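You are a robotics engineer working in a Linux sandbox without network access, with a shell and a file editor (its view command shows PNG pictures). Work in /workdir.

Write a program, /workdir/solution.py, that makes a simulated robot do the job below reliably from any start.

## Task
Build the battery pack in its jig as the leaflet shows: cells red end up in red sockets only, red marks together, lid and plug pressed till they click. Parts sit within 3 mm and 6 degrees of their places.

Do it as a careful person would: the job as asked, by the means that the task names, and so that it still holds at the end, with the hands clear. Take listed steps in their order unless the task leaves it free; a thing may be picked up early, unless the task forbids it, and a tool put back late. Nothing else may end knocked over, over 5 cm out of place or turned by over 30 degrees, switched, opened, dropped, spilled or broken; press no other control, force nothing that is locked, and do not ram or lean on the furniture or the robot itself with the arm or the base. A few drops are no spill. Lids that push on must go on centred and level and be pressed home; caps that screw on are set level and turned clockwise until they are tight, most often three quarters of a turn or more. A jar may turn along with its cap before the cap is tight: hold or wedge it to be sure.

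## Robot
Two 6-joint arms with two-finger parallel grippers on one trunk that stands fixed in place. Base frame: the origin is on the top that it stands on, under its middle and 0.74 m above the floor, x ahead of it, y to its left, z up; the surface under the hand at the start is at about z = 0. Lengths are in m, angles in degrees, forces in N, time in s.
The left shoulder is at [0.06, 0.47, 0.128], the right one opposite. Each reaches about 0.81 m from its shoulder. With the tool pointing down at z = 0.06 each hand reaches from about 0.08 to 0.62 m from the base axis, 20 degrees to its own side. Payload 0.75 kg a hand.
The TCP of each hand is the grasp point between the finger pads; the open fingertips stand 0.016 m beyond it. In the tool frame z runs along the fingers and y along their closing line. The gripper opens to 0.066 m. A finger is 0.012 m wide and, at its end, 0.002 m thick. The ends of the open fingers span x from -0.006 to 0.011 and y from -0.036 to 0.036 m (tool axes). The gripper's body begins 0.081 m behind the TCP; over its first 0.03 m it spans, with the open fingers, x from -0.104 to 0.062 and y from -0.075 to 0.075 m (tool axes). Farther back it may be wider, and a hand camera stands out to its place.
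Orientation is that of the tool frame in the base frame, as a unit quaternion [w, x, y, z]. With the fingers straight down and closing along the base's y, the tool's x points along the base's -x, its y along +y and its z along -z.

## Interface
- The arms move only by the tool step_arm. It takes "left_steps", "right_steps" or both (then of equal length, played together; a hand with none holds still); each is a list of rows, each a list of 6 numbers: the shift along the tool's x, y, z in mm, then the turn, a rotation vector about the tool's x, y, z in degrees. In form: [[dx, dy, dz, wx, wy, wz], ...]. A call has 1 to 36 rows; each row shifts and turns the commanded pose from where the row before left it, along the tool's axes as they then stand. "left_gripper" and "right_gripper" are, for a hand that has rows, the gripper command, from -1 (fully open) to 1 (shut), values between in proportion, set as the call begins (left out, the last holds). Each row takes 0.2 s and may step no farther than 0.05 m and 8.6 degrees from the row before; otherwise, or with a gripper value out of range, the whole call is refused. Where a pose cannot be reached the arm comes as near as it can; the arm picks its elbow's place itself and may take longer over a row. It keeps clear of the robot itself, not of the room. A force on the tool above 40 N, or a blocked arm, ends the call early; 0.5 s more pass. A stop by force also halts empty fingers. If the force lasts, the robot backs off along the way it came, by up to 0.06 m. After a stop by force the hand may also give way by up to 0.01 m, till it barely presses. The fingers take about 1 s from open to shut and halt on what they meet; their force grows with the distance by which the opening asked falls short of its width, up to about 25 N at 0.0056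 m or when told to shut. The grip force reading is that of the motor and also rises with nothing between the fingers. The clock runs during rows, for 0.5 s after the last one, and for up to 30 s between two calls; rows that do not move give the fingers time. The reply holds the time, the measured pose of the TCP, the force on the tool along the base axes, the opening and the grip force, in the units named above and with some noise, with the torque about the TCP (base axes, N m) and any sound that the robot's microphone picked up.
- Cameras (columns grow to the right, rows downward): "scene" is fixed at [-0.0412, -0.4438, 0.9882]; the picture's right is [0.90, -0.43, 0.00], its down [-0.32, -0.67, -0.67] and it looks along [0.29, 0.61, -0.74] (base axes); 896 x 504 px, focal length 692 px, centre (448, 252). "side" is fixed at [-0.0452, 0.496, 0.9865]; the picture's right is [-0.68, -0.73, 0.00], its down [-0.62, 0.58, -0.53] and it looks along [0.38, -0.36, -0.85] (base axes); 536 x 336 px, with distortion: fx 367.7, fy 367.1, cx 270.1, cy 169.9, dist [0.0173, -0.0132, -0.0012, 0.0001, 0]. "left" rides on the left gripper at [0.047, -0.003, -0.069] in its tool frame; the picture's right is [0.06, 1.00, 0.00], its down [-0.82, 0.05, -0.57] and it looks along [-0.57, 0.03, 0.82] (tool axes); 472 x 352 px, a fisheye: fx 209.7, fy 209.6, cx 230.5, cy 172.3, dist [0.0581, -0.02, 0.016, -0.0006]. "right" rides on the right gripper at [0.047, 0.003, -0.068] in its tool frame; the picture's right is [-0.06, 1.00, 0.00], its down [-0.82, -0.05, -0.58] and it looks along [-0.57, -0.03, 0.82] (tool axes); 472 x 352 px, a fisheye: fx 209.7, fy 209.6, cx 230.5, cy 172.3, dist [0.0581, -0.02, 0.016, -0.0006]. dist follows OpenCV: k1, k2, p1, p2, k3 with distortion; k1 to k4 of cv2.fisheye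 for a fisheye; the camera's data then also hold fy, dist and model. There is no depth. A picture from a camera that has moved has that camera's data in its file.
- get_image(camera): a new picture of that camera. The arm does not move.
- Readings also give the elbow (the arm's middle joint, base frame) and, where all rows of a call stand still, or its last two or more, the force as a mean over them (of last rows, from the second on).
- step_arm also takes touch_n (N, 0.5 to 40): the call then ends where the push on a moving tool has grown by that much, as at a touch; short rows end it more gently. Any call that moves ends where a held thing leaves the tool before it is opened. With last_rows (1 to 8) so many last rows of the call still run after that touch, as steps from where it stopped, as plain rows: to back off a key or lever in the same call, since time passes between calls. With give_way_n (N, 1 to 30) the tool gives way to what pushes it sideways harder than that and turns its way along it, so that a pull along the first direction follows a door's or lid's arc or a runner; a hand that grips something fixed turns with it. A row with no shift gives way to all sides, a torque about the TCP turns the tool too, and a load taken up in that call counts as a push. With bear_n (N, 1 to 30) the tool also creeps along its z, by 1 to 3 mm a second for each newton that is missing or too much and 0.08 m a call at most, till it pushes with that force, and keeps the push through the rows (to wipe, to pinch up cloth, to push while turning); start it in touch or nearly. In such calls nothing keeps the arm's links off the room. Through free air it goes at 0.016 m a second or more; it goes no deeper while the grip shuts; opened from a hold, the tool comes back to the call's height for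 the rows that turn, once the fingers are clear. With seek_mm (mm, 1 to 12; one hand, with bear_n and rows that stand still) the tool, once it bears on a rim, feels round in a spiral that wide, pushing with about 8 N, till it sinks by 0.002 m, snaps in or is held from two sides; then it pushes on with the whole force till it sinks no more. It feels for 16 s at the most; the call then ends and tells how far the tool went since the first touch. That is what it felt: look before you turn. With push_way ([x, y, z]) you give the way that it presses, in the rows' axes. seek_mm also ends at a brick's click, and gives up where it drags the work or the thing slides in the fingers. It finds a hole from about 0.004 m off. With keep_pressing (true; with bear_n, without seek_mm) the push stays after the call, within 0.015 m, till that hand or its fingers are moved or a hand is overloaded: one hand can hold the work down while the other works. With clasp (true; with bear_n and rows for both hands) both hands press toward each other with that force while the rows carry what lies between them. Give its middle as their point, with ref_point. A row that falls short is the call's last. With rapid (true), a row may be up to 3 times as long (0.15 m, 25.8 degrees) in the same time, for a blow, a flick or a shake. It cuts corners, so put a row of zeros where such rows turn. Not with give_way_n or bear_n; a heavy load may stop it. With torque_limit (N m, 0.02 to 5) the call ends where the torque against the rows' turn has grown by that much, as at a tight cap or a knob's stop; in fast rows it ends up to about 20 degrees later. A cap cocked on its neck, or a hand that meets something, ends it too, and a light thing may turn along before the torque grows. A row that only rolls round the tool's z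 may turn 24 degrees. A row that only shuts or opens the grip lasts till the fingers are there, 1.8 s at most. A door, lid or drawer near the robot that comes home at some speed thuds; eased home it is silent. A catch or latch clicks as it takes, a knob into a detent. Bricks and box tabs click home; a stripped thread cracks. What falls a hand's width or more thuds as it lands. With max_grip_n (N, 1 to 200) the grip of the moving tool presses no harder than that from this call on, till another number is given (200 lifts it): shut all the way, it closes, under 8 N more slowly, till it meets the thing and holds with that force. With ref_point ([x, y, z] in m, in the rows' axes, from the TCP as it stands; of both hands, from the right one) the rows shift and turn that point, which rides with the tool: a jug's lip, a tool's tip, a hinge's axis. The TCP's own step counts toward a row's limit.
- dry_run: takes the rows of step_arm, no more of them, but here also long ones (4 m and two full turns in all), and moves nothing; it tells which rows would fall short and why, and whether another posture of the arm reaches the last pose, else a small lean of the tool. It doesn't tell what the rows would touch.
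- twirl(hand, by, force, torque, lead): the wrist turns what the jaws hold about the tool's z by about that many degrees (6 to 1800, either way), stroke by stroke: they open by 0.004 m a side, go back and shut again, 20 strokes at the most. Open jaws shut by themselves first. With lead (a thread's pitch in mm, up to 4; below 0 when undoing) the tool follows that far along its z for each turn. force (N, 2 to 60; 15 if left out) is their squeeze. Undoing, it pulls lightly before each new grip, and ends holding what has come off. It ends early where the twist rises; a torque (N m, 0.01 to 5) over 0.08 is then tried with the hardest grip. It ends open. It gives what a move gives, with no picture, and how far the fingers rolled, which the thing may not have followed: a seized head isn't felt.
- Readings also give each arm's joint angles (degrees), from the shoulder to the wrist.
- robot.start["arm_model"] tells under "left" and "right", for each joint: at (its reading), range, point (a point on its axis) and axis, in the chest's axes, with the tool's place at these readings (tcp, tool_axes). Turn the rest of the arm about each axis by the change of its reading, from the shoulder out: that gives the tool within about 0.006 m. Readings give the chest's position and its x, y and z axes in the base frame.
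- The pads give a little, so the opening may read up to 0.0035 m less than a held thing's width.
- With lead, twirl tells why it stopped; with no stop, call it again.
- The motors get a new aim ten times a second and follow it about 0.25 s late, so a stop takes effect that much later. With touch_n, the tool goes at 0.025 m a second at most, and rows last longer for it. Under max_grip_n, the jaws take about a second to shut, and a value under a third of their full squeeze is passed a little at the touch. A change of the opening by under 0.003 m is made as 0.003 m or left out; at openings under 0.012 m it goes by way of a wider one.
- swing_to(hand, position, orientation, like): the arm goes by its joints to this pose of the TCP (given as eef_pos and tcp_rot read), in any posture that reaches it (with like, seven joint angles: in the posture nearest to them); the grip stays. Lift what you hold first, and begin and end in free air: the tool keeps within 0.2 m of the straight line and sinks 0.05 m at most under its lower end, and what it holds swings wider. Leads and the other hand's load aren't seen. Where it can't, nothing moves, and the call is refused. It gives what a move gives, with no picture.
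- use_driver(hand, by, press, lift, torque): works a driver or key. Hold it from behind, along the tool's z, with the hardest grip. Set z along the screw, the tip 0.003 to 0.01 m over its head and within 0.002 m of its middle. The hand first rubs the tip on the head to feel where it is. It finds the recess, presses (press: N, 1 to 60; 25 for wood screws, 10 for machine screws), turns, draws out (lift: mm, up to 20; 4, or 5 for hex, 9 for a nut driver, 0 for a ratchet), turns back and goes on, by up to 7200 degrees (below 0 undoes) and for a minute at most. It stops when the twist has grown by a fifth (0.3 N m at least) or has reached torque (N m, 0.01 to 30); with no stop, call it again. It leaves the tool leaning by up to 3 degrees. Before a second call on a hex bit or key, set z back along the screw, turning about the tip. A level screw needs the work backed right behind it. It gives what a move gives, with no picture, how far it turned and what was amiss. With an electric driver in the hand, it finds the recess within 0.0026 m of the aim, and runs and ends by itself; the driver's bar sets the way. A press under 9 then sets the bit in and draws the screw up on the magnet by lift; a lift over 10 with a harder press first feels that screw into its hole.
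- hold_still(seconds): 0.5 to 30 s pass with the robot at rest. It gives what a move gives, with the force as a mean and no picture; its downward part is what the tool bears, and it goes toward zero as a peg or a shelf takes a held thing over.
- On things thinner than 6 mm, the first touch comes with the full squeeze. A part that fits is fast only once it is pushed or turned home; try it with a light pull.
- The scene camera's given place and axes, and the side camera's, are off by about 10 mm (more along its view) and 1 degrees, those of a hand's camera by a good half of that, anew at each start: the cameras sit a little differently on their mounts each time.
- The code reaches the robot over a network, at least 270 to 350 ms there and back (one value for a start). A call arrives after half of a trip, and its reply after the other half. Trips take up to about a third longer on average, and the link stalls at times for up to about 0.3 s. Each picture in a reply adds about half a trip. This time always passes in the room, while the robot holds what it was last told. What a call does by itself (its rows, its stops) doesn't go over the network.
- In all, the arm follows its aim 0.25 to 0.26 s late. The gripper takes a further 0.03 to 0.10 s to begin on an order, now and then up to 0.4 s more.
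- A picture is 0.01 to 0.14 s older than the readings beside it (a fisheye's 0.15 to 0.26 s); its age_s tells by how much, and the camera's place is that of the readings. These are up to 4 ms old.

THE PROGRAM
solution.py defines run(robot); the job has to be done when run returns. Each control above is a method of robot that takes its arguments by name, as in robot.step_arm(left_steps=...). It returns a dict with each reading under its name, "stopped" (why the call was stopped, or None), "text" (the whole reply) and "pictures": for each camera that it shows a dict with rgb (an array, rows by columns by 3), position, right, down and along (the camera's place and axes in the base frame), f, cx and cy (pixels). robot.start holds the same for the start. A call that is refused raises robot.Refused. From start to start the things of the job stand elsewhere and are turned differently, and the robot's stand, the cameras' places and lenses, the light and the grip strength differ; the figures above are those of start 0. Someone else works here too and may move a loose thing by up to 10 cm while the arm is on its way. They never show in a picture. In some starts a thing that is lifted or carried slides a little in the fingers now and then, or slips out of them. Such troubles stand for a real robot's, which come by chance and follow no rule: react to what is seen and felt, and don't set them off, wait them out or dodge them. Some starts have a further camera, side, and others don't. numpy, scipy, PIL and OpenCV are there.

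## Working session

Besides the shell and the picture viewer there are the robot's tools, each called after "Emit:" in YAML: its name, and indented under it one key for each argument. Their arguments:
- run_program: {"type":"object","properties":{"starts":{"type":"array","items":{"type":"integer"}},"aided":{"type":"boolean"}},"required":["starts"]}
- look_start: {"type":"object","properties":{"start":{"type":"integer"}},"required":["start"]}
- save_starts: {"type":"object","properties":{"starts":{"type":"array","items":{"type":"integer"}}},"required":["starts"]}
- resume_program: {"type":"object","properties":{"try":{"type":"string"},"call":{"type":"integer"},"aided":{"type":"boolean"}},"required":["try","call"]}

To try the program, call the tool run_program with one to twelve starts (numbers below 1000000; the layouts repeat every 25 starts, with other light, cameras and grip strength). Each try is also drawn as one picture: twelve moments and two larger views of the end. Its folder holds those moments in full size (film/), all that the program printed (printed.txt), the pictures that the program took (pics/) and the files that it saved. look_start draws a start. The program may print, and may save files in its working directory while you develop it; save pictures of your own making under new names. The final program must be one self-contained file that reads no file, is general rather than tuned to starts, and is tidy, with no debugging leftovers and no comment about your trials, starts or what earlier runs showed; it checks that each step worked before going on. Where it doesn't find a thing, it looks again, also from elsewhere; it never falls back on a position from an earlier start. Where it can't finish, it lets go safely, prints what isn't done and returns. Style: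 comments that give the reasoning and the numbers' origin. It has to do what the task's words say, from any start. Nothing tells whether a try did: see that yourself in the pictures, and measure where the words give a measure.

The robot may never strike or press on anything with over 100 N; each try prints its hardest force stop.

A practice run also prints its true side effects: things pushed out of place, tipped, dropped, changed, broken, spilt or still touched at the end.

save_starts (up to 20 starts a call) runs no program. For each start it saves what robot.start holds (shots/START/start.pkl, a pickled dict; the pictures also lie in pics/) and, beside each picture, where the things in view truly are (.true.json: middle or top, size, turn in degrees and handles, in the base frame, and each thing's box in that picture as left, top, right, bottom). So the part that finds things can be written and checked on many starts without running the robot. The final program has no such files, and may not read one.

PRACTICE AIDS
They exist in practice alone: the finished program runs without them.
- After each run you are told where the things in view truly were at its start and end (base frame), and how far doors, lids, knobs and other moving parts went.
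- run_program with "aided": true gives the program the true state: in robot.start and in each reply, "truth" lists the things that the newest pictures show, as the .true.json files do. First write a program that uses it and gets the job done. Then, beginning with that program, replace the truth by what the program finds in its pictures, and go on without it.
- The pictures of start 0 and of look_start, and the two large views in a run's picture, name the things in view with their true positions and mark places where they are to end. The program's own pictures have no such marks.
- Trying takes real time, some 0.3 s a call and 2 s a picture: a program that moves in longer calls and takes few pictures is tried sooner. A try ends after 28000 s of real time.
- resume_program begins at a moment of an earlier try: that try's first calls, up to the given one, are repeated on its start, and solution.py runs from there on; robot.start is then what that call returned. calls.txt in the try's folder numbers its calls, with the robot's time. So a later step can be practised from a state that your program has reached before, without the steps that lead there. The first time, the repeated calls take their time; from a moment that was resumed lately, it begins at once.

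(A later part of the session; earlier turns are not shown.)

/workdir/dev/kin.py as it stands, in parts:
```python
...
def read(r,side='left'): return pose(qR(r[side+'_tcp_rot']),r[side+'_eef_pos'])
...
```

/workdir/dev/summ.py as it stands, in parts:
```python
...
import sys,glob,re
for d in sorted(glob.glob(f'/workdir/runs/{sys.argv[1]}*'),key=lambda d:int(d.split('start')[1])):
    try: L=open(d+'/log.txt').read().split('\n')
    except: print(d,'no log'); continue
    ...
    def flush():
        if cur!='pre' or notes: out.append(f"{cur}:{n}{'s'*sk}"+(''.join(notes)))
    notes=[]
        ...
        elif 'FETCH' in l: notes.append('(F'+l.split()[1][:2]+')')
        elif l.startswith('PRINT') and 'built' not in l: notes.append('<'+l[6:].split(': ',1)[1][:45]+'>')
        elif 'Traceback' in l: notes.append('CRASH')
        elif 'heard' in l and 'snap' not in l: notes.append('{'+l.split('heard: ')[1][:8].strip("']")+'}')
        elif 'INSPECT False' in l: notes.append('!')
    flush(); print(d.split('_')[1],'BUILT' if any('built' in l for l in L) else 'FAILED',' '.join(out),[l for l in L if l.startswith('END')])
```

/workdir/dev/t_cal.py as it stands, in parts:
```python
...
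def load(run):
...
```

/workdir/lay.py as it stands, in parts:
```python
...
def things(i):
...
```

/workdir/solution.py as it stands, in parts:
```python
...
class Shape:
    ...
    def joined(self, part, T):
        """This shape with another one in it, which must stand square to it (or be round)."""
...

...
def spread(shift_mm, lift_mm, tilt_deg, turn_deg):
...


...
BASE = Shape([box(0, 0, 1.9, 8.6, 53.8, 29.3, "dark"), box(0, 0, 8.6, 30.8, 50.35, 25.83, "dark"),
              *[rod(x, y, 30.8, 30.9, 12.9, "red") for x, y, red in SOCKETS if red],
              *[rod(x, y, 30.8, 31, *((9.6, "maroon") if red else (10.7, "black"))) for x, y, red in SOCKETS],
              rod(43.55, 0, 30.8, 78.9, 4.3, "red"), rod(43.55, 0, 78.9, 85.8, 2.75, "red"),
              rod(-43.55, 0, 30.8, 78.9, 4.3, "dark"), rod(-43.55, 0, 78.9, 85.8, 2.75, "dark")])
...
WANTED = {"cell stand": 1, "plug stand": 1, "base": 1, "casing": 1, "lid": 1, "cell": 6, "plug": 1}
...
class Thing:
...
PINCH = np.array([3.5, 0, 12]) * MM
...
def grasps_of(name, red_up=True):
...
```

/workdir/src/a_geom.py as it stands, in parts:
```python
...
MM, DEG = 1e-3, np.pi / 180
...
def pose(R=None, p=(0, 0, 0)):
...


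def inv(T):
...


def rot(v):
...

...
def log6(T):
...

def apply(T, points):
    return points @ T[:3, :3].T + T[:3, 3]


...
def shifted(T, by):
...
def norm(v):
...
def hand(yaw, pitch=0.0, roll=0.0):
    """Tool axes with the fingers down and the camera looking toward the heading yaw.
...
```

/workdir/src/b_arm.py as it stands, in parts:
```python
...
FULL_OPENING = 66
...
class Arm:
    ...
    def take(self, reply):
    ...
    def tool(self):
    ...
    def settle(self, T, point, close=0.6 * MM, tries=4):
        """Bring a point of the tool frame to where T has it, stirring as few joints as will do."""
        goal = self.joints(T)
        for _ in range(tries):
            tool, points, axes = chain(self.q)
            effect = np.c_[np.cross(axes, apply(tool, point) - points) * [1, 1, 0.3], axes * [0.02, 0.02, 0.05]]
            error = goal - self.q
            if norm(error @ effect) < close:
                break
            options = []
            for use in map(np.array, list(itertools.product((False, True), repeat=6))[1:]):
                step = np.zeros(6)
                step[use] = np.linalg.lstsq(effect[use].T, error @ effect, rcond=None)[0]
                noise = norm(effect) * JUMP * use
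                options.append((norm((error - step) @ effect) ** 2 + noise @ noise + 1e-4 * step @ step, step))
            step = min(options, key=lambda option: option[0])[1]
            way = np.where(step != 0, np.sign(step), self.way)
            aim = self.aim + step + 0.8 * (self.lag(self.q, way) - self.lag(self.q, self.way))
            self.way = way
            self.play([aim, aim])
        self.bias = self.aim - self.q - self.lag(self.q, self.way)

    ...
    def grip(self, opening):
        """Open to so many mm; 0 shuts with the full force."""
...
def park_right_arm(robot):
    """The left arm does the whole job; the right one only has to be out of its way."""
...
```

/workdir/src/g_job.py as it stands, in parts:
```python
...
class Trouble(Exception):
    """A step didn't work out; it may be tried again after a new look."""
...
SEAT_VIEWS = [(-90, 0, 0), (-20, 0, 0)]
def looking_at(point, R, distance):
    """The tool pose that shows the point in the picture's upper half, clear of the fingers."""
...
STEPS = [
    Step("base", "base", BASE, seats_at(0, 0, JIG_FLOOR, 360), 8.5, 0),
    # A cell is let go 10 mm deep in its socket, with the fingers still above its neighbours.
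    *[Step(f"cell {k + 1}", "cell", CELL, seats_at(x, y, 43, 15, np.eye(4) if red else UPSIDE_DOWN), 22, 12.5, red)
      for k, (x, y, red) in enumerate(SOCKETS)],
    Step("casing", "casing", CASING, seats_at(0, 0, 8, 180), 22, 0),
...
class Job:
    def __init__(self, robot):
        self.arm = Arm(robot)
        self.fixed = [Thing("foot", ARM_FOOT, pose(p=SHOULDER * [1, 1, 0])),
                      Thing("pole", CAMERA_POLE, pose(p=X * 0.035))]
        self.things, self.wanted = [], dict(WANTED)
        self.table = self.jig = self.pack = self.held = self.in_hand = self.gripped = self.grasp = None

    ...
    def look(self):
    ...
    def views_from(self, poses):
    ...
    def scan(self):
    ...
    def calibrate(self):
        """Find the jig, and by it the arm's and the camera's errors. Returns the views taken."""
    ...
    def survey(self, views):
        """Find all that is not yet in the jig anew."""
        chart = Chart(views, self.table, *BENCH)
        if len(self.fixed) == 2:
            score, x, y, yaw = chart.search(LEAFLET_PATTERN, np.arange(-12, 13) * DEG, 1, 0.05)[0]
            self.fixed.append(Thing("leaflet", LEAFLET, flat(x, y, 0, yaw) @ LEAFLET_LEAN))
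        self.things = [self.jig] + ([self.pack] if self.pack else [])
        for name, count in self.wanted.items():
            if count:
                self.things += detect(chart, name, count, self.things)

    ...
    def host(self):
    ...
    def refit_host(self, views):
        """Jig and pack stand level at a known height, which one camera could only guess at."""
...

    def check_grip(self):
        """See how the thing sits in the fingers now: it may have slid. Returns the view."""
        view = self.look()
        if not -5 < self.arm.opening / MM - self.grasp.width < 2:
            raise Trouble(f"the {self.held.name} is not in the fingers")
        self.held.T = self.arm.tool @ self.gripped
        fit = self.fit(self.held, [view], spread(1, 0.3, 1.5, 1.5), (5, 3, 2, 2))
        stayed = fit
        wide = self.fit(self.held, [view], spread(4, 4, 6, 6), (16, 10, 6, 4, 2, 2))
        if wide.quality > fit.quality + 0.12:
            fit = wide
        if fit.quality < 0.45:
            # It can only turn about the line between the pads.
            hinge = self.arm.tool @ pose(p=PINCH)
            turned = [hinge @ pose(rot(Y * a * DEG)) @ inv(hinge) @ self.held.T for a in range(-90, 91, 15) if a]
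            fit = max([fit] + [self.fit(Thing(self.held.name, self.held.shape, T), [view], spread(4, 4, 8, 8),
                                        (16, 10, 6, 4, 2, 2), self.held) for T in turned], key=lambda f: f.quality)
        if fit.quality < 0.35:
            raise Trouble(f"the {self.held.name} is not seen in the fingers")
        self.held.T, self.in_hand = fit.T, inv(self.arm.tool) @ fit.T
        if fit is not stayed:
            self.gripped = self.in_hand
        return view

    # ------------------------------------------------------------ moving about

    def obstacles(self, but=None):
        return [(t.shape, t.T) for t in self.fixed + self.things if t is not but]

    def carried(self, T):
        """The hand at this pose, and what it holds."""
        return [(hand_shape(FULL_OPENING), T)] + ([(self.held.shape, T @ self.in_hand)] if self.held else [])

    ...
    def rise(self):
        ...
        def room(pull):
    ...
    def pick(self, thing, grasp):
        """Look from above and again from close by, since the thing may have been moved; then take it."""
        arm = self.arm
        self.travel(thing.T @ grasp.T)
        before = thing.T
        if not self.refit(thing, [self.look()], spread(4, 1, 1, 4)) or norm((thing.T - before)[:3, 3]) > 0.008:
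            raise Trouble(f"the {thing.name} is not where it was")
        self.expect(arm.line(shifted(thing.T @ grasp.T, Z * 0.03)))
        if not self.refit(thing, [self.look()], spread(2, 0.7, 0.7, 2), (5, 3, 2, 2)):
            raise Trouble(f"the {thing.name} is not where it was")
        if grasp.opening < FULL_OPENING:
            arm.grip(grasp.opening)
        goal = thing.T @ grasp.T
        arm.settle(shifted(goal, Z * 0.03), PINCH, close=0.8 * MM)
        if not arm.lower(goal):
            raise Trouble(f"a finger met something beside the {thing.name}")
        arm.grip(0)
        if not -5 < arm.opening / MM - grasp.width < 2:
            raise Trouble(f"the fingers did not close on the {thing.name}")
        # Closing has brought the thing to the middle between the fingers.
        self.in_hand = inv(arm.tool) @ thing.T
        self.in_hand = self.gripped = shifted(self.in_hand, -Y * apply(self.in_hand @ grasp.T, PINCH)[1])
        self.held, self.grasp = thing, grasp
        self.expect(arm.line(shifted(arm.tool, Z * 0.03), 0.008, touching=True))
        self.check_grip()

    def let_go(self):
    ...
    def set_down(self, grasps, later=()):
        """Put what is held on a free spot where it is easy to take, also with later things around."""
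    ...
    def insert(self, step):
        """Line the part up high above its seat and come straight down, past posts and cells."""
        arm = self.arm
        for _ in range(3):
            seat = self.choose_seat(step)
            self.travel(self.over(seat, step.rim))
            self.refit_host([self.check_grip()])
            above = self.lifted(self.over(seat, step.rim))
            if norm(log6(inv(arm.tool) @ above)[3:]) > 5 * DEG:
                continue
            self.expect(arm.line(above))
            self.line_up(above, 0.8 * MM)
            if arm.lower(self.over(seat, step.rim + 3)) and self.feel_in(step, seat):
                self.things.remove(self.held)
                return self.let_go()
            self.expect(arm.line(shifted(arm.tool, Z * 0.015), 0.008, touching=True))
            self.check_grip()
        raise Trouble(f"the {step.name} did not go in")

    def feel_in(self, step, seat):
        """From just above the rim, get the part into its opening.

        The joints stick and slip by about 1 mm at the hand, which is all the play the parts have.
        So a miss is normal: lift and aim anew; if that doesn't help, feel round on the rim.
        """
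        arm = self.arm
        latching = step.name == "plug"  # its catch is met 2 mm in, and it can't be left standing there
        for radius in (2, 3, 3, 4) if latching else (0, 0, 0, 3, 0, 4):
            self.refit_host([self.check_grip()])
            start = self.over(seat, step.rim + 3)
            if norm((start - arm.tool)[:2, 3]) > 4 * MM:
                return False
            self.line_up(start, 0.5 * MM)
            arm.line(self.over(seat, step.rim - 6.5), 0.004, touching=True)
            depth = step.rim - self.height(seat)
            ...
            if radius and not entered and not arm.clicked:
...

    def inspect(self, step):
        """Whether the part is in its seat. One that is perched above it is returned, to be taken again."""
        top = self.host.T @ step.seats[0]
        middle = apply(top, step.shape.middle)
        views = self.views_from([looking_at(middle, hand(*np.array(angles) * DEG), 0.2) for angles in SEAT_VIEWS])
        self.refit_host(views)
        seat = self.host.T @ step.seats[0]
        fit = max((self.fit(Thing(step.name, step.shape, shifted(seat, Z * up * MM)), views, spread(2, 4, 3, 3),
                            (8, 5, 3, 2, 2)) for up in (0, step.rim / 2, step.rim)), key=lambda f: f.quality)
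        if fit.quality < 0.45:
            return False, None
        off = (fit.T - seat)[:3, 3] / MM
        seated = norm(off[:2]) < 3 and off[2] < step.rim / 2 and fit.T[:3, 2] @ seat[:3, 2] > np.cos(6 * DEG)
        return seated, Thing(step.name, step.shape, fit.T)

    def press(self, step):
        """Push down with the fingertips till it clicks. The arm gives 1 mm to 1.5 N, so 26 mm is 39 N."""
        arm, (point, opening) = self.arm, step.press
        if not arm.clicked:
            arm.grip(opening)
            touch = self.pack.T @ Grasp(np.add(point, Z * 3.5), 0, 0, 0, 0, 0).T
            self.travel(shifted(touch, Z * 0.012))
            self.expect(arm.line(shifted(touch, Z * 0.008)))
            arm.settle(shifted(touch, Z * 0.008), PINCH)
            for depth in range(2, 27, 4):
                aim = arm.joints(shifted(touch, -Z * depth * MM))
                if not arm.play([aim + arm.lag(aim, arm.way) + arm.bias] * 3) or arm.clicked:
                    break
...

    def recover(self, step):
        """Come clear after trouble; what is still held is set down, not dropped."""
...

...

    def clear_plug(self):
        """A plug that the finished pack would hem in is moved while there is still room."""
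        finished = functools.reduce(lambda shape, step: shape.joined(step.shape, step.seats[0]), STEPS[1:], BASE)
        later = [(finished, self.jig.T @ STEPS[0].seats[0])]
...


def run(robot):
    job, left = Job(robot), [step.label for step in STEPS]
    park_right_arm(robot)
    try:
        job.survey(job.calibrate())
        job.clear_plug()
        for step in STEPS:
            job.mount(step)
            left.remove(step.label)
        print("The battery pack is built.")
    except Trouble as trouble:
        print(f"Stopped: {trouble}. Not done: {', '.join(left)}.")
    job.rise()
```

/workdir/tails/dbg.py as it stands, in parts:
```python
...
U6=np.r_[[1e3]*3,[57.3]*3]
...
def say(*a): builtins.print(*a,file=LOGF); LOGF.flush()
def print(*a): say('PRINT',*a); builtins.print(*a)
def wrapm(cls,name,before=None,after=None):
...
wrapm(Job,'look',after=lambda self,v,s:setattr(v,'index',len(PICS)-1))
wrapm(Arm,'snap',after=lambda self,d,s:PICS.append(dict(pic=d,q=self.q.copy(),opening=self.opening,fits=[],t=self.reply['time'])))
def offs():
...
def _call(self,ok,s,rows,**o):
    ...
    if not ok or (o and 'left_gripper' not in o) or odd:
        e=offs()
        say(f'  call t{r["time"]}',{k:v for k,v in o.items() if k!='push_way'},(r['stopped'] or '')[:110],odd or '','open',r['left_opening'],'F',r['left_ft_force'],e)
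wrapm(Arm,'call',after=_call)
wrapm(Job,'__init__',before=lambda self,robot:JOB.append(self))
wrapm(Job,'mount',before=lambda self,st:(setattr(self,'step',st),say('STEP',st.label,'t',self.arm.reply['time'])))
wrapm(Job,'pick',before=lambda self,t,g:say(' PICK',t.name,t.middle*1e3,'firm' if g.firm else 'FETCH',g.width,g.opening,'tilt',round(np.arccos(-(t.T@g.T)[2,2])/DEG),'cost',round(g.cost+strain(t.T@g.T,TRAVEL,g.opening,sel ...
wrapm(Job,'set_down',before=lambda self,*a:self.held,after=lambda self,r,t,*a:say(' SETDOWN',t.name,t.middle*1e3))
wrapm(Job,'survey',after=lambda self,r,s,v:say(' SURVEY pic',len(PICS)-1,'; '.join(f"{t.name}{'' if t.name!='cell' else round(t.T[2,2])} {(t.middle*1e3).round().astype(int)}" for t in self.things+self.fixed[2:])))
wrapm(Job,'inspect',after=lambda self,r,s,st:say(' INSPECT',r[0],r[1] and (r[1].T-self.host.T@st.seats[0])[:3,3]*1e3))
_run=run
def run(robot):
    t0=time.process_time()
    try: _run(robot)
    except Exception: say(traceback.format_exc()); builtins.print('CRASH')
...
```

View /tmp/s.png

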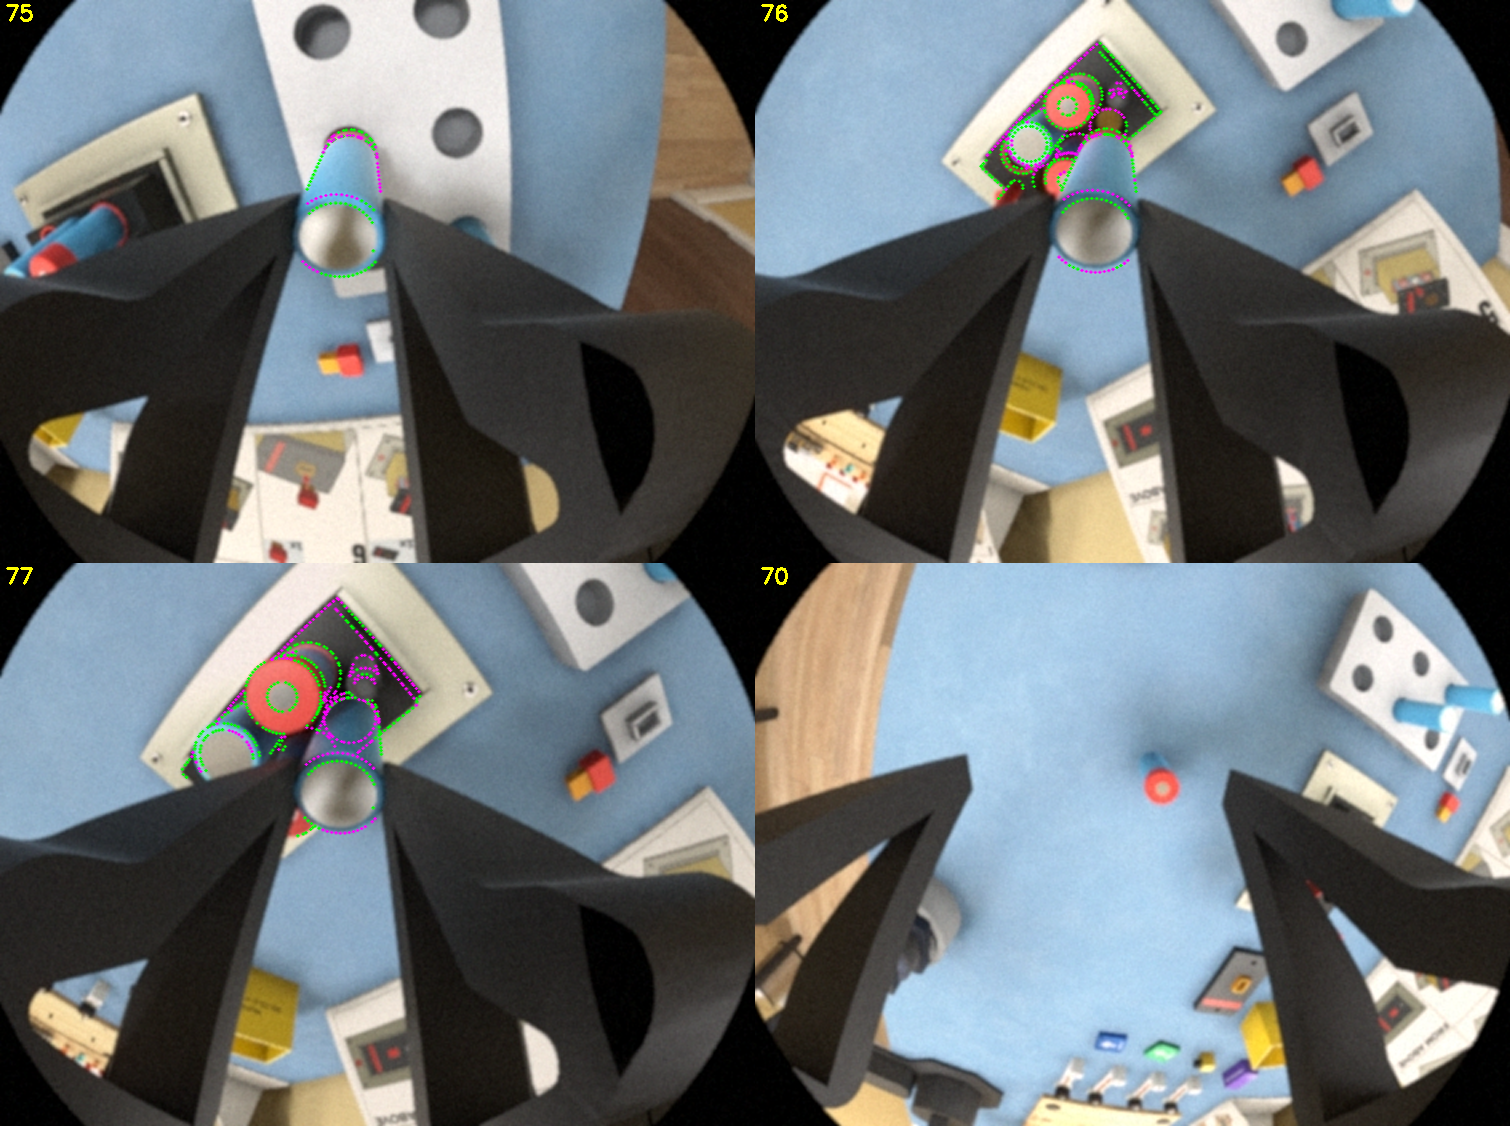

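```bash
cd /workdir && cat > dev/held.py <<'E'
"""python dev/held.py NNN : narrow/wide quality and wide dz of each in-hand check"""
import sys,glob,re
for d in sorted(glob.glob(f'/workdir/runs/{sys.argv[1]}*')):
    out=[];prev=None
    for l in open(d+'/log.txt'):
        if l.startswith(' PICK'): out.append('\n  '+l.split()[1][:4]+':')
        m=re.match(r'   fit (\w+)\(held\) pic(\d+) q([\d.]+) n(\d+) \[([^\]]*)\]',l)
        if m:
            v=[float(x) for x in m[5].split()]
            if prev and prev[0]==m[2]:
                out.append(f"{prev[1]*100:.0f}/{float(m[3])*100:.0f},{v[2]:+.1f},{max(abs(v[3]),abs(v[4])):.0f}")
            prev=(m[2],float(m[3]))
    print(d.split('_')[1],' '.join(out).replace('\n  ',' | '))
E
python dev/held.py 016; grep -v "^   fit" runs/016_start3/log.txt | awk '/STEP casing/,/STEP lid/' | cut -c1-250
```

```text
start0  | base: 66/67,-0.2,0 63/63,-0.3,0 66/65,-0.0,0 63/64,+0.3,0  | cell: 73/71,-0.2,0 66/66,+0.8,1 67/67,+1.9,1 71/71,+1.6,1  | cell: 69/69,-1.2,0 80/74,-1.2,1 81/79,-0.8,2 78/70,-0.8,3  | cell: 62/61,-0.8,0 70/72,+0.4,0 71/71,-0.2,0 68/73,-0.3,3  | cell: 60/59,-0.5,1 66/65,-0.1,1 63/63,+0.3,1 53/61,+0.3,2  | cell: 84/76,-1.1,0 70/68,+1.8,0 77/72,-0.7,1 69/70,-1.0,4  | cell: 79/78,-0.1,0 75/77,+0.4,0 66/67,+0.0,1 70/66,-0.4,1  | casi: 78/76,-0.6,0 31/67,-6.0,0 67/66,-0.0,0 67/71,+0.2,1  | lid: 93/93,+0.2,0 83/83,-0.1,0  | lid: 86/86,-0.3,0 33/84,-7.1,1 82/83,-0.1,0 84/84,+0.1,0  | plug: 99/100,+0.9,3 68/75,-0.5,1 62/65,-0.7,1  | plug: 57/87,-3.6,0 75/75,-0.4,1 79/82,-0.4,1  | plug:
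start1  | base: 67/70,-0.3,0 63/63,-0.5,0 65/65,-0.0,0 64/65,-0.2,0  | cell: 78/80,-1.2,0 71/70,+1.5,1 72/72,-1.1,1 73/72,-0.8,1  | cell: 74/72,-0.9,0 81/77,-0.3,0 82/84,-0.1,3 83/83,-0.2,4  | cell: 66/62,-1.0,0 73/69,-1.1,1 81/76,-0.9,1 85/80,-0.8,3  | cell: 80/79,-1.2,0 63/62,-0.6,2 52/56,-1.4,0 41/45,-2.6,5  | cell: 75/72,-0.9,0 74/74,-0.7,0 64/66,-0.7,2 67/66,-0.8,3  | cell: 78/75,-0.8,0 80/71,-1.8,0 68/63,-1.5,1 83/82,-1.0,0  | casi: 88/92,-0.2,0 82/85,-0.7,0 83/85,-0.8,0 87/89,-0.6,0  | lid: 61/61,-0.4,0 60/60,-0.4,0  | lid: 86/87,-0.3,0 88/88,-0.2,0 87/87,-0.3,0 89/89,-0.2,0  | plug: 68/67,+0.3,3 82/91,-4.0,7 72/71,+0.2,2
start2  | base: 51/53,+0.1,1 54/54,+0.2,0 57/57,+0.1,0 57/57,+0.1,0  | cell: 64/64,-1.1,1 50/52,+1.7,1 62/59,-1.2,1 68/59,-1.2,1  | cell: 67/66,-0.7,0 66/72,-1.3,0 63/73,-1.3,2 58/73,-1.3,2  | cell: 74/75,+0.0,1 69/69,-0.2,2 66/63,-0.2,1 64/68,-0.1,2  | cell:  | cell:  | cell: 59/59,-0.3,1 50/55,-1.3,0 43/47,-3.1,0
start3  | base:  | base: 56/56,+0.0,0 53/53,-0.2,0 52/52,-0.2,0 51/50,+0.0,0  | cell: 71/70,+0.1,0 62/61,+1.2,0 74/73,+1.0,0 72/67,+0.1,0  | cell: 61/65,+0.5,0 80/76,+0.6,0 82/81,+0.3,2 79/87,+0.2,3  | cell: 81/75,-0.1,1 75/73,-0.6,0 71/69,-0.7,1 80/75,-0.9,1  | cell: 72/68,+0.6,1 64/62,-0.7,1 59/60,-0.2,0 67/62,-0.4,1  | cell: 68/68,+0.0,0 75/76,+0.0,0 61/71,+0.0,4 68/75,-0.2,3  | cell: 75/75,-0.5,0 74/71,+0.6,0 75/65,-0.7,1 70/74,-0.2,1  | casi:  | casi: 75/75,-0.2,0 76/76,-0.2,0 69/67,-0.6,1 69/77,-0.5,1  | lid: 72/72,+0.1,0 69/70,-0.0,0 70/69,+0.0,0 71/71,+0.0,1 66/66,-0.0,0  | plug: 61/63,-0.7,2 75/77,-0.7,2  | plug: 81/79,-1.0,1 9/79,-0.8,2 84/81,+0.2,1  | plug: 61/80,-2.7,1 83/88,-0.8,1 80/72,-0.9,0
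start4  | base: 52/52,+0.0,0 46/47,-0.2,0 50/50,-0.0,0 43/46,-0.0,0  | cell: 62/61,-1.1,0 56/54,+1.5,0 64/64,+0.3,0 55/66,-0.7,0  | cell: 66/69,-0.3,0 78/79,+0.0,0 84/81,-0.0,2 82/76,-0.3,3  | cell: 73/72,+0.0,0 69/68,-0.0,0 71/71,+0.1,1 60/69,-0.2,2  | cell: 67/65,-0.2,0 54/56,-0.1,0 54/55,-0.2,0 59/54,-0.8,1  | cell: 62/61,+0.2,0 73/72,-0.2,0 58/59,-0.1,1 59/72,-0.2,3  | cell: 56/62,-0.3,0 47/50,-0.2,0 42/46,+0.8,0
start5  | base: 62/60,-0.5,1 59/58,-0.7,1 63/63,-0.6,1 48/58,-1.8,0  | cell: 71/70,-1.1,0 67/71,+1.5,1 65/63,+2.7,1 59/68,-2.0,1  | cell: 73/71,+0.2,0 71/69,+0.5,0 77/78,+0.6,2 78/85,+0.8,4  | cell: 77/81,-0.4,1 68/74,-2.1,0 68/75,-2.2,1 64/69,-2.1,2  | cell: 56/59,-1.1,0 66/67,+0.0,0 60/58,+0.3,0 38/48,+0.1,1 28/41,+0.2,1 54/48,-1.1,0  | cell: 65/63,-0.5,0 77/78,-0.6,0 76/80,-0.1,4 73/81,+0.0,5  | cell: 69/71,-1.3,1 82/80,-1.1,0 72/72,-1.1,1 59/63,-1.2,1  | casi: 52/61,-0.5,0 52/67,-0.7,0  | casi: 73/75,-0.1,0 75/75,-0.4,0 70/70,-0.4,0 71/70,-0.3,0  | lid: 85/85,+0.2,0 84/84,+0.1,0 84/84,+0.1,0 84/84,+0.1,0  | plug: 100/97,+0.9,3 34/67,-1.2,2 73/69,+0.3,1
STEP casing t 561.5
 PICK casing [230.6 179.5  36.5] firm 59.2 66 tilt 0 cost 0.3 q [-60.   5. 117.   0.  59.  34.]
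  call t580.6 {} stopped in row 8 (left hand): the held thing left the tool; the commanded pose is now the measured one  open 0.0 F [-0.1, -0.4, 0.1] 
PRINT casing: the held thing left the tool
 INSPECT False None
 SURVEY pic 95 jig [364 217   8]; pack [363 217  52]; cell stand [328 392  12]; plug stand [487 379   8]; casing [224 184  36]; lid [466  20  11]; plug [506 482   9]; leaflet [677 234 128]
 PICK casing [224.5 183.6  36.1] firm 59.2 66 tilt 0 cost 0.3 q [-60.   4. 118.   0.  58.  29.]
  line [-0.6  0.9 24.4 -0.6  0.1  0.2] -> [ 0.1  1.  14.9  0.2 -0.3 -0. ] F [-0.9, 1.5, 0.5]
  line [ 0.1  1.  14.9  0.2 -0.3 -0. ] -> [ 0.9  0.9  0.9  0.2 -0.6 -0.3] F [-0.2, 1.0, 10.2]
 INSPECT True [-0.7 -0.1  1.6]
STEP lid t 682.6
```

```bash
cd /workdir
python - <<'E'
import re
p='/workdir/src/g_job.py'; s=open(p).read()
a=s.index('    def check_grip(self):'); b=s.index('    # ------------------------------------------------------------ moving about')
s=s[:a]+'''    def holding(self):
        """The pads give up to 3.5 mm, so the opening reads less than the thing's width."""
        return self.held is not None and -5 < self.arm.opening / MM - self.grasp.width < 2

    def check_grip(self):
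        """See how the thing sits in the fingers now. Returns the view.

        One camera judges distance poorly, so the thing is taken to be where it was gripped, unless
        it fits the picture clearly better slid down, or turned about the line between the pads.
        """
        view, held = self.look(), self.held
        if not self.holding():
            raise Trouble(f"the {held.name} is not in the fingers")

        def loosely(starts):
            return max((self.fit(Thing(held.name, held.shape, T), [view], spread(4, 4, 6, 6), (16, 10, 6, 4, 2, 2), held)
                        for T in starts), key=lambda fit: fit.quality)

        held.T = self.arm.tool @ self.gripped
        fit = stayed = self.fit(held, [view], spread(1, 0.3, 1.5, 1.5), (5, 3, 2, 2))
        slid = loosely([held.T, shifted(held.T, -Z * 0.006)])
        if slid.quality > fit.quality + 0.12:
            fit = slid
        if fit.quality < 0.4:
            hinge = self.arm.tool @ pose(p=PINCH)
            turned = loosely(hinge @ pose(rot(Y * a * DEG)) @ inv(hinge) @ held.T for a in range(-90, 91, 15) if a)
            if turned.quality > fit.quality + 0.25:
                fit = turned
        if fit.quality < 0.2:
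            raise Trouble(f"the {held.name} is not seen in the fingers")
        held.T, self.in_hand = fit.T, inv(self.arm.tool) @ fit.T
        if fit is not stayed:
            self.gripped = self.in_hand
        return view

'''+s[b:]
s=s.replace('''        if not -5 < arm.opening / MM - grasp.width < 2:
            raise Trouble(f"the fingers did not close on the {thing.name}")
        # Closing has brought the thing to the middle between the fingers.
        self.in_hand = inv(arm.tool) @ thing.T
        self.in_hand = self.gripped = shifted(self.in_hand, -Y * apply(self.in_hand @ grasp.T, PINCH)[1])
        self.held, self.grasp = thing, grasp
''','''        # Closing has brought the thing to the middle between the fingers.
        self.in_hand = inv(arm.tool) @ thing.T
        self.in_hand = self.gripped = shifted(self.in_hand, -Y * apply(self.in_hand @ grasp.T, PINCH)[1])
        self.held, self.grasp = thing, grasp
        if not self.holding():
            raise Trouble(f"the fingers did not close on the {thing.name}")
''')
s=s.replace('''            if norm((start - arm.tool)[:2, 3]) > 4 * MM:
                return False
''','''            if norm((start - arm.tool)[:2, 3]) > 4 * MM or angle_between(start, arm.tool) > 4 * DEG:
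                return False  # there is no room down here for such a correction
''')
s=s.replace('''            if norm(log6(inv(arm.tool) @ above)[3:]) > 5 * DEG:''','''            if angle_between(arm.tool, above) > 5 * DEG:''')
a=s.index('    def inspect(self, step):'); b=s.index('    def press(self, step):')
s=s[:a]+'''    def inspect(self, step):
        """Whether the part is in its seat; if so, it now counts as part of the pack.

        A click is proof. A part that is perched above its seat is noted, to be taken again.
        """
        middle = apply(self.host.T @ step.seats[0], step.shape.middle)
        views = self.views_from([looking_at(middle, hand(*np.array(angles) * DEG), 0.2) for angles in SEAT_VIEWS])
        seat = self.host.T @ step.seats[0]
        fit = max((self.fit(Thing(step.name, step.shape, shifted(seat, Z * up * MM)), views, spread(2, 4, 3, 3),
                            (8, 5, 3, 2, 2)) for up in (0, step.rim / 2, step.rim)), key=lambda f: f.quality)
        off = (fit.T - seat)[:3, 3] / MM
        level = fit.T[:3, 2] @ seat[:3, 2] > np.cos(6 * DEG)
        seated = fit.quality > 0.45 and norm(off[:2]) < 3 and off[2] < step.rim / 2 and level
        if not (seated or step.press and self.arm.clicked):
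            self.perched = [Thing(step.name, step.shape, fit.T)] * (fit.quality > 0.45)
            return False
        if self.pack:
            self.pack.shape = self.pack.shape.joined(step.shape, step.seats[0])
        else:
            self.pack = Thing("pack", BASE, fit.T)
            self.things.append(self.pack)
        self.refit_host(views)
        self.wanted[step.name] -= 1
        self.perched = []
        return True

'''+s[b:]
s=s.replace("self.perched = [Thing(step.name, step.shape, fit.T)] * (fit.quality > 0.45)","self.perched = [Thing(step.name, step.shape, fit.T)] if fit.quality > 0.45 else []")
s=s.replace("self.things, self.wanted = [], dict(WANTED)","self.things, self.perched, self.wanted = [], [], dict(WANTED)")
s=s.replace('''        self.things = [self.jig] + ([self.pack] if self.pack else [])
        for name, count in self.wanted.items():
            if count:
''','''        self.things = [self.jig] + ([self.pack] if self.pack else []) + self.perched
        for name, count in self.wanted.items():
            count -= sum(thing.name == name for thing in self.perched)
            if count:
''')
a=s.index('    def recover(self, step):'); b=s.index('    def clear_plug(self):')
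s=s[:a]+'''    def come_clear(self):
        """After trouble: what is still held is set down, not dropped, and the hand goes up empty."""
        arm = self.arm
        if self.holding() and not arm.clicked:
            self.set_down(grasps_of(self.held.name))
        if self.held:
            self.things.remove(self.held)
            self.held = None
        if arm.opening < 0.06:
            arm.grip(min(FULL_OPENING, arm.opening / MM + 9))
        self.rise()
        arm.grip(FULL_OPENING)

    def persist(self, label, work, tries=8):
        """Do the work; after trouble come clear and try again. It is told whether this is a new try."""
        for again in range(tries):
            try:
                if again:
                    self.come_clear()
                return work(again)
            except Trouble as trouble:
                print(f"{label}: {trouble}")
        raise Trouble(f"gave up on the {label}")

    def mount(self, step, again):
        if again:
            if self.inspect(step):
                return
            self.survey(self.scan())
        self.take(step)
        self.insert(step)
        if not self.inspect(step):
            raise Trouble("it is not in its seat")

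'''+s[b:]
s=s.replace('''    def clear_plug(self):
        """A plug that the finished pack would hem in is moved while there is still room."""
''','''    def clear_plug(self, again):
        """A plug that the finished pack would hem in is moved while there is still room."""
        if again:
            self.survey(self.scan())
''')
s=s.replace("    def press(self, step):","    def press(self, step, again):")
a=s.index('def run(robot):')
s=s[:a]+'''def run(robot):
    job, left = Job(robot), [step.label for step in STEPS]
    park_right_arm(robot)
    try:
        job.persist("jig", lambda again: job.survey(job.calibrate()), 3)
        job.persist("plug", job.clear_plug)
        for step in STEPS:
            job.arm.clicked = False
            job.persist(step.label, functools.partial(job.mount, step))
            if step.press:
                job.persist(step.label, functools.partial(job.press, step), 3)
            left.remove(step.label)
        print("The battery pack is built.")
    except Trouble as trouble:
        print(f"Stopped: {trouble}. Not done: {', '.join(left)}.")
    job.persist("hand", lambda again: job.come_clear())
'''
open(p,'w').write(s)

p='/workdir/src/a_geom.py'; s=open(p).read()
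s=s.replace('''def apply(T, points):''','''def angle_between(A, B):
    return norm(log6(inv(A) @ B)[3:])


def apply(T, points):''')
open(p,'w').write(s)

p='/workdir/src/b_arm.py'; s=open(p).read()
s=s.replace('''            step = min(options, key=lambda option: option[0])[1]
''','''            step = np.clip(min(options, key=lambda option: option[0])[1], -2 * DEG, 2 * DEG)
''')
open(p,'w').write(s)

p='/workdir/tails/dbg.py'; s=open(p).read()
s=s.replace("wrapm(Job,'mount',before=lambda self,st:(setattr(self,'step',st),say('STEP',st.label,'t',self.arm.reply['time'])))",
"wrapm(Job,'mount',before=lambda self,st,again:(setattr(self,'step',st),again or say('STEP',st.label,'t',self.arm.reply['time'])))")
s=s.replace("wrapm(Job,'inspect',after=lambda self,r,s,st:say(' INSPECT',r[0],r[1] and (r[1].T-self.host.T@st.seats[0])[:3,3]*1e3))",
'''wrapm(Job,'inspect',after=lambda self,r,s,st:say(' INSPECT',r,[(t.T-self.host.T@st.seats[0])[:3,3]*1e3 for t in self.perched] or ''))
NAMES={'pack base':'base','pack cell':'cell','pack casing':'casing','contact lid':'lid','safety plug':'plug','cell stand':'cell stand','plug stand':'plug stand'}
def _cmp(self,r,s,views):
    seen=[]
    for v in views:
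        for t in PICS[v.index].get('truth') or []:
            if t['name'] in NAMES and not any(u['name']==t['name'] and norm(np.subtract(u['centre'],t['centre']))<.004 for u in seen): seen.append(t)
    for t in seen:
        d=min([norm(u.middle-t['centre']) for u in self.things if u.name==NAMES[t['name']]]+[9])
        inpack=self.pack and norm((self.jig.T[:3,3]-t['centre'])[:2])<.04 and (t['tilt']<3 or t['tilt']>177)
        odd=5<t['tilt']<80 or 100<t['tilt']<175 or (t['tilt']>80 and t['name'] not in('pack cell','safety plug')) or (t['name']=='pack cell' and 80<=t['tilt']<=100)
        if (d>.016 and not inpack) or (odd and t['name']!='safety plug'): say(' TRUTH','MISSED' if d>.016 else 'odd',t['name'],t['centre'],'tilt',t['tilt'],'yaw',t['yaw'],'pic',len(PICS)-1)
wrapm(Job,'survey',after=_cmp)
GRIP=[0]
wrapm(Arm,'grip',after=lambda self,r,s,o:GRIP.__setitem__(0,self.reply['time']) if o==0 else None)
wrapm(Job,'check_grip',before=lambda self:self.gripped,after=lambda self,r,g:self.gripped is g or say(' SLID',self.held.name,f"+{self.arm.reply['time']-GRIP[0]:.0f}s",np.r_[apply(self.gripped@inv(g),PINCH)-PINCH,log6(self.gripped@inv(g))[3:]]*U6,'pic',len(PICS)-1))''')
s=s.replace("""        e=offs()
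""","""        e=offs()
        if 'left the tool' in (r['stopped'] or ''):
            import sys; f=sys._getframe(); st=[]
            while f: st.append(f.f_code.co_name); f=f.f_back
            say(' DROP',j.held and j.held.name,f"+{r['time']-GRIP[0]:.0f}s",[n for n in st if n in('pick','rise','travel','insert','feel_in','set_down','lower')][:2],'at',j.held and apply(self.tool@j.in_hand,j.held.shape.middle)*1e3)
""")
s=s.replace("wrapm(Arm,'snap',after=lambda self,d,s:PICS.append(dict(pic=d,q=self.q.copy(),opening=self.opening,fits=[],t=self.reply['time'])))",
"""class Spy:
    def __init__(self,robot): self.r=robot; self.truth=None
    def __getattr__(self,n): return getattr(self.r,n)
    def get_image(self,**k):
        r=self.r.get_image(**k); self.truth=r.get('truth'); return r
wrapm(Arm,'snap',after=lambda self,d,s:PICS.append(dict(pic=d,q=self.q.copy(),opening=self.opening,fits=[],t=self.reply['time'],truth=self.robot.truth)))""")
s=s.replace("    try: _run(robot)","    try: _run(Spy(robot))")
open(p,'w').write(s)
p='/workdir/dev/summ.py'; s=open(p).read()
s=s.replace("        elif 'Traceback'","        elif l.startswith(' DROP'): notes.append('[DROP '+' '.join(l.split(' at ')[0].split()[2:]).replace(chr(39),'')+']')\n        elif l.startswith(' SLID'): notes.append('~'+l.split()[2])\n        elif l.startswith(' TRUTH'): notes.append('['+l[7:].split(' yaw')[0]+']')\n        elif 'Traceback'")
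s=s.replace("elif l.startswith('PRINT') and 'built' not in l:","elif l.startswith('PRINT') and 'built' not in l and 'left the tool' not in l:")
s=s.replace("""if cur!='pre' or notes: out""","""if notes or (cur!='pre' and (n!=1 or sk>(cur=='plug'))): out""").replace("[l for l in L if l.startswith('END')]","*[l[4:] for l in L if l.startswith('END')]")
open(p,'w').write(s)
E
python build.py dbg && python -c "
import ast;ast.parse(open('/workdir/solution.py').read())" && python - <<'E'
import pickle
d=pickle.load(open('/workdir/shots/0/start.pkl','rb')); print(d.keys())
E
grep -n "truth" tails/collect.py dev/*.py | head -5
```

```text
dict_keys(['stopped', 'text', 'time', 'left_eef_pos', 'left_tcp_rot', 'left_ft_force', 'left_ft_torque', 'left_opening', 'left_gripper_force', 'left_joint angles', 'left_elbow', 'right_eef_pos', 'right_tcp_rot', 'right_ft_force', 'right_ft_torque', 'right_opening', 'right_gripper_force', 'right_joint angles', 'right_elbow', 'chest position', 'chest axes', 'pictures', 'arm_model'])
tails/collect.py:17:            r=robot.get_image(camera='left'); LOG.append(dict(tag=tag,pic=r['pictures']['left'],truth=r.get('truth'),opening=arm.opening))
tails/collect.py:29:        for t in l['truth'] or []:
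tails/collect.py:38:    pickle.dump(dict(log=LOG,mov=MOV,start=robot.start['truth']),open('log.pkl','wb'))
dev/dims.py:9:        for t in l['truth'] or []: tr[(t['name'],*t['centre'])]=t
dev/dims.py:11:def truthpose(t):
```

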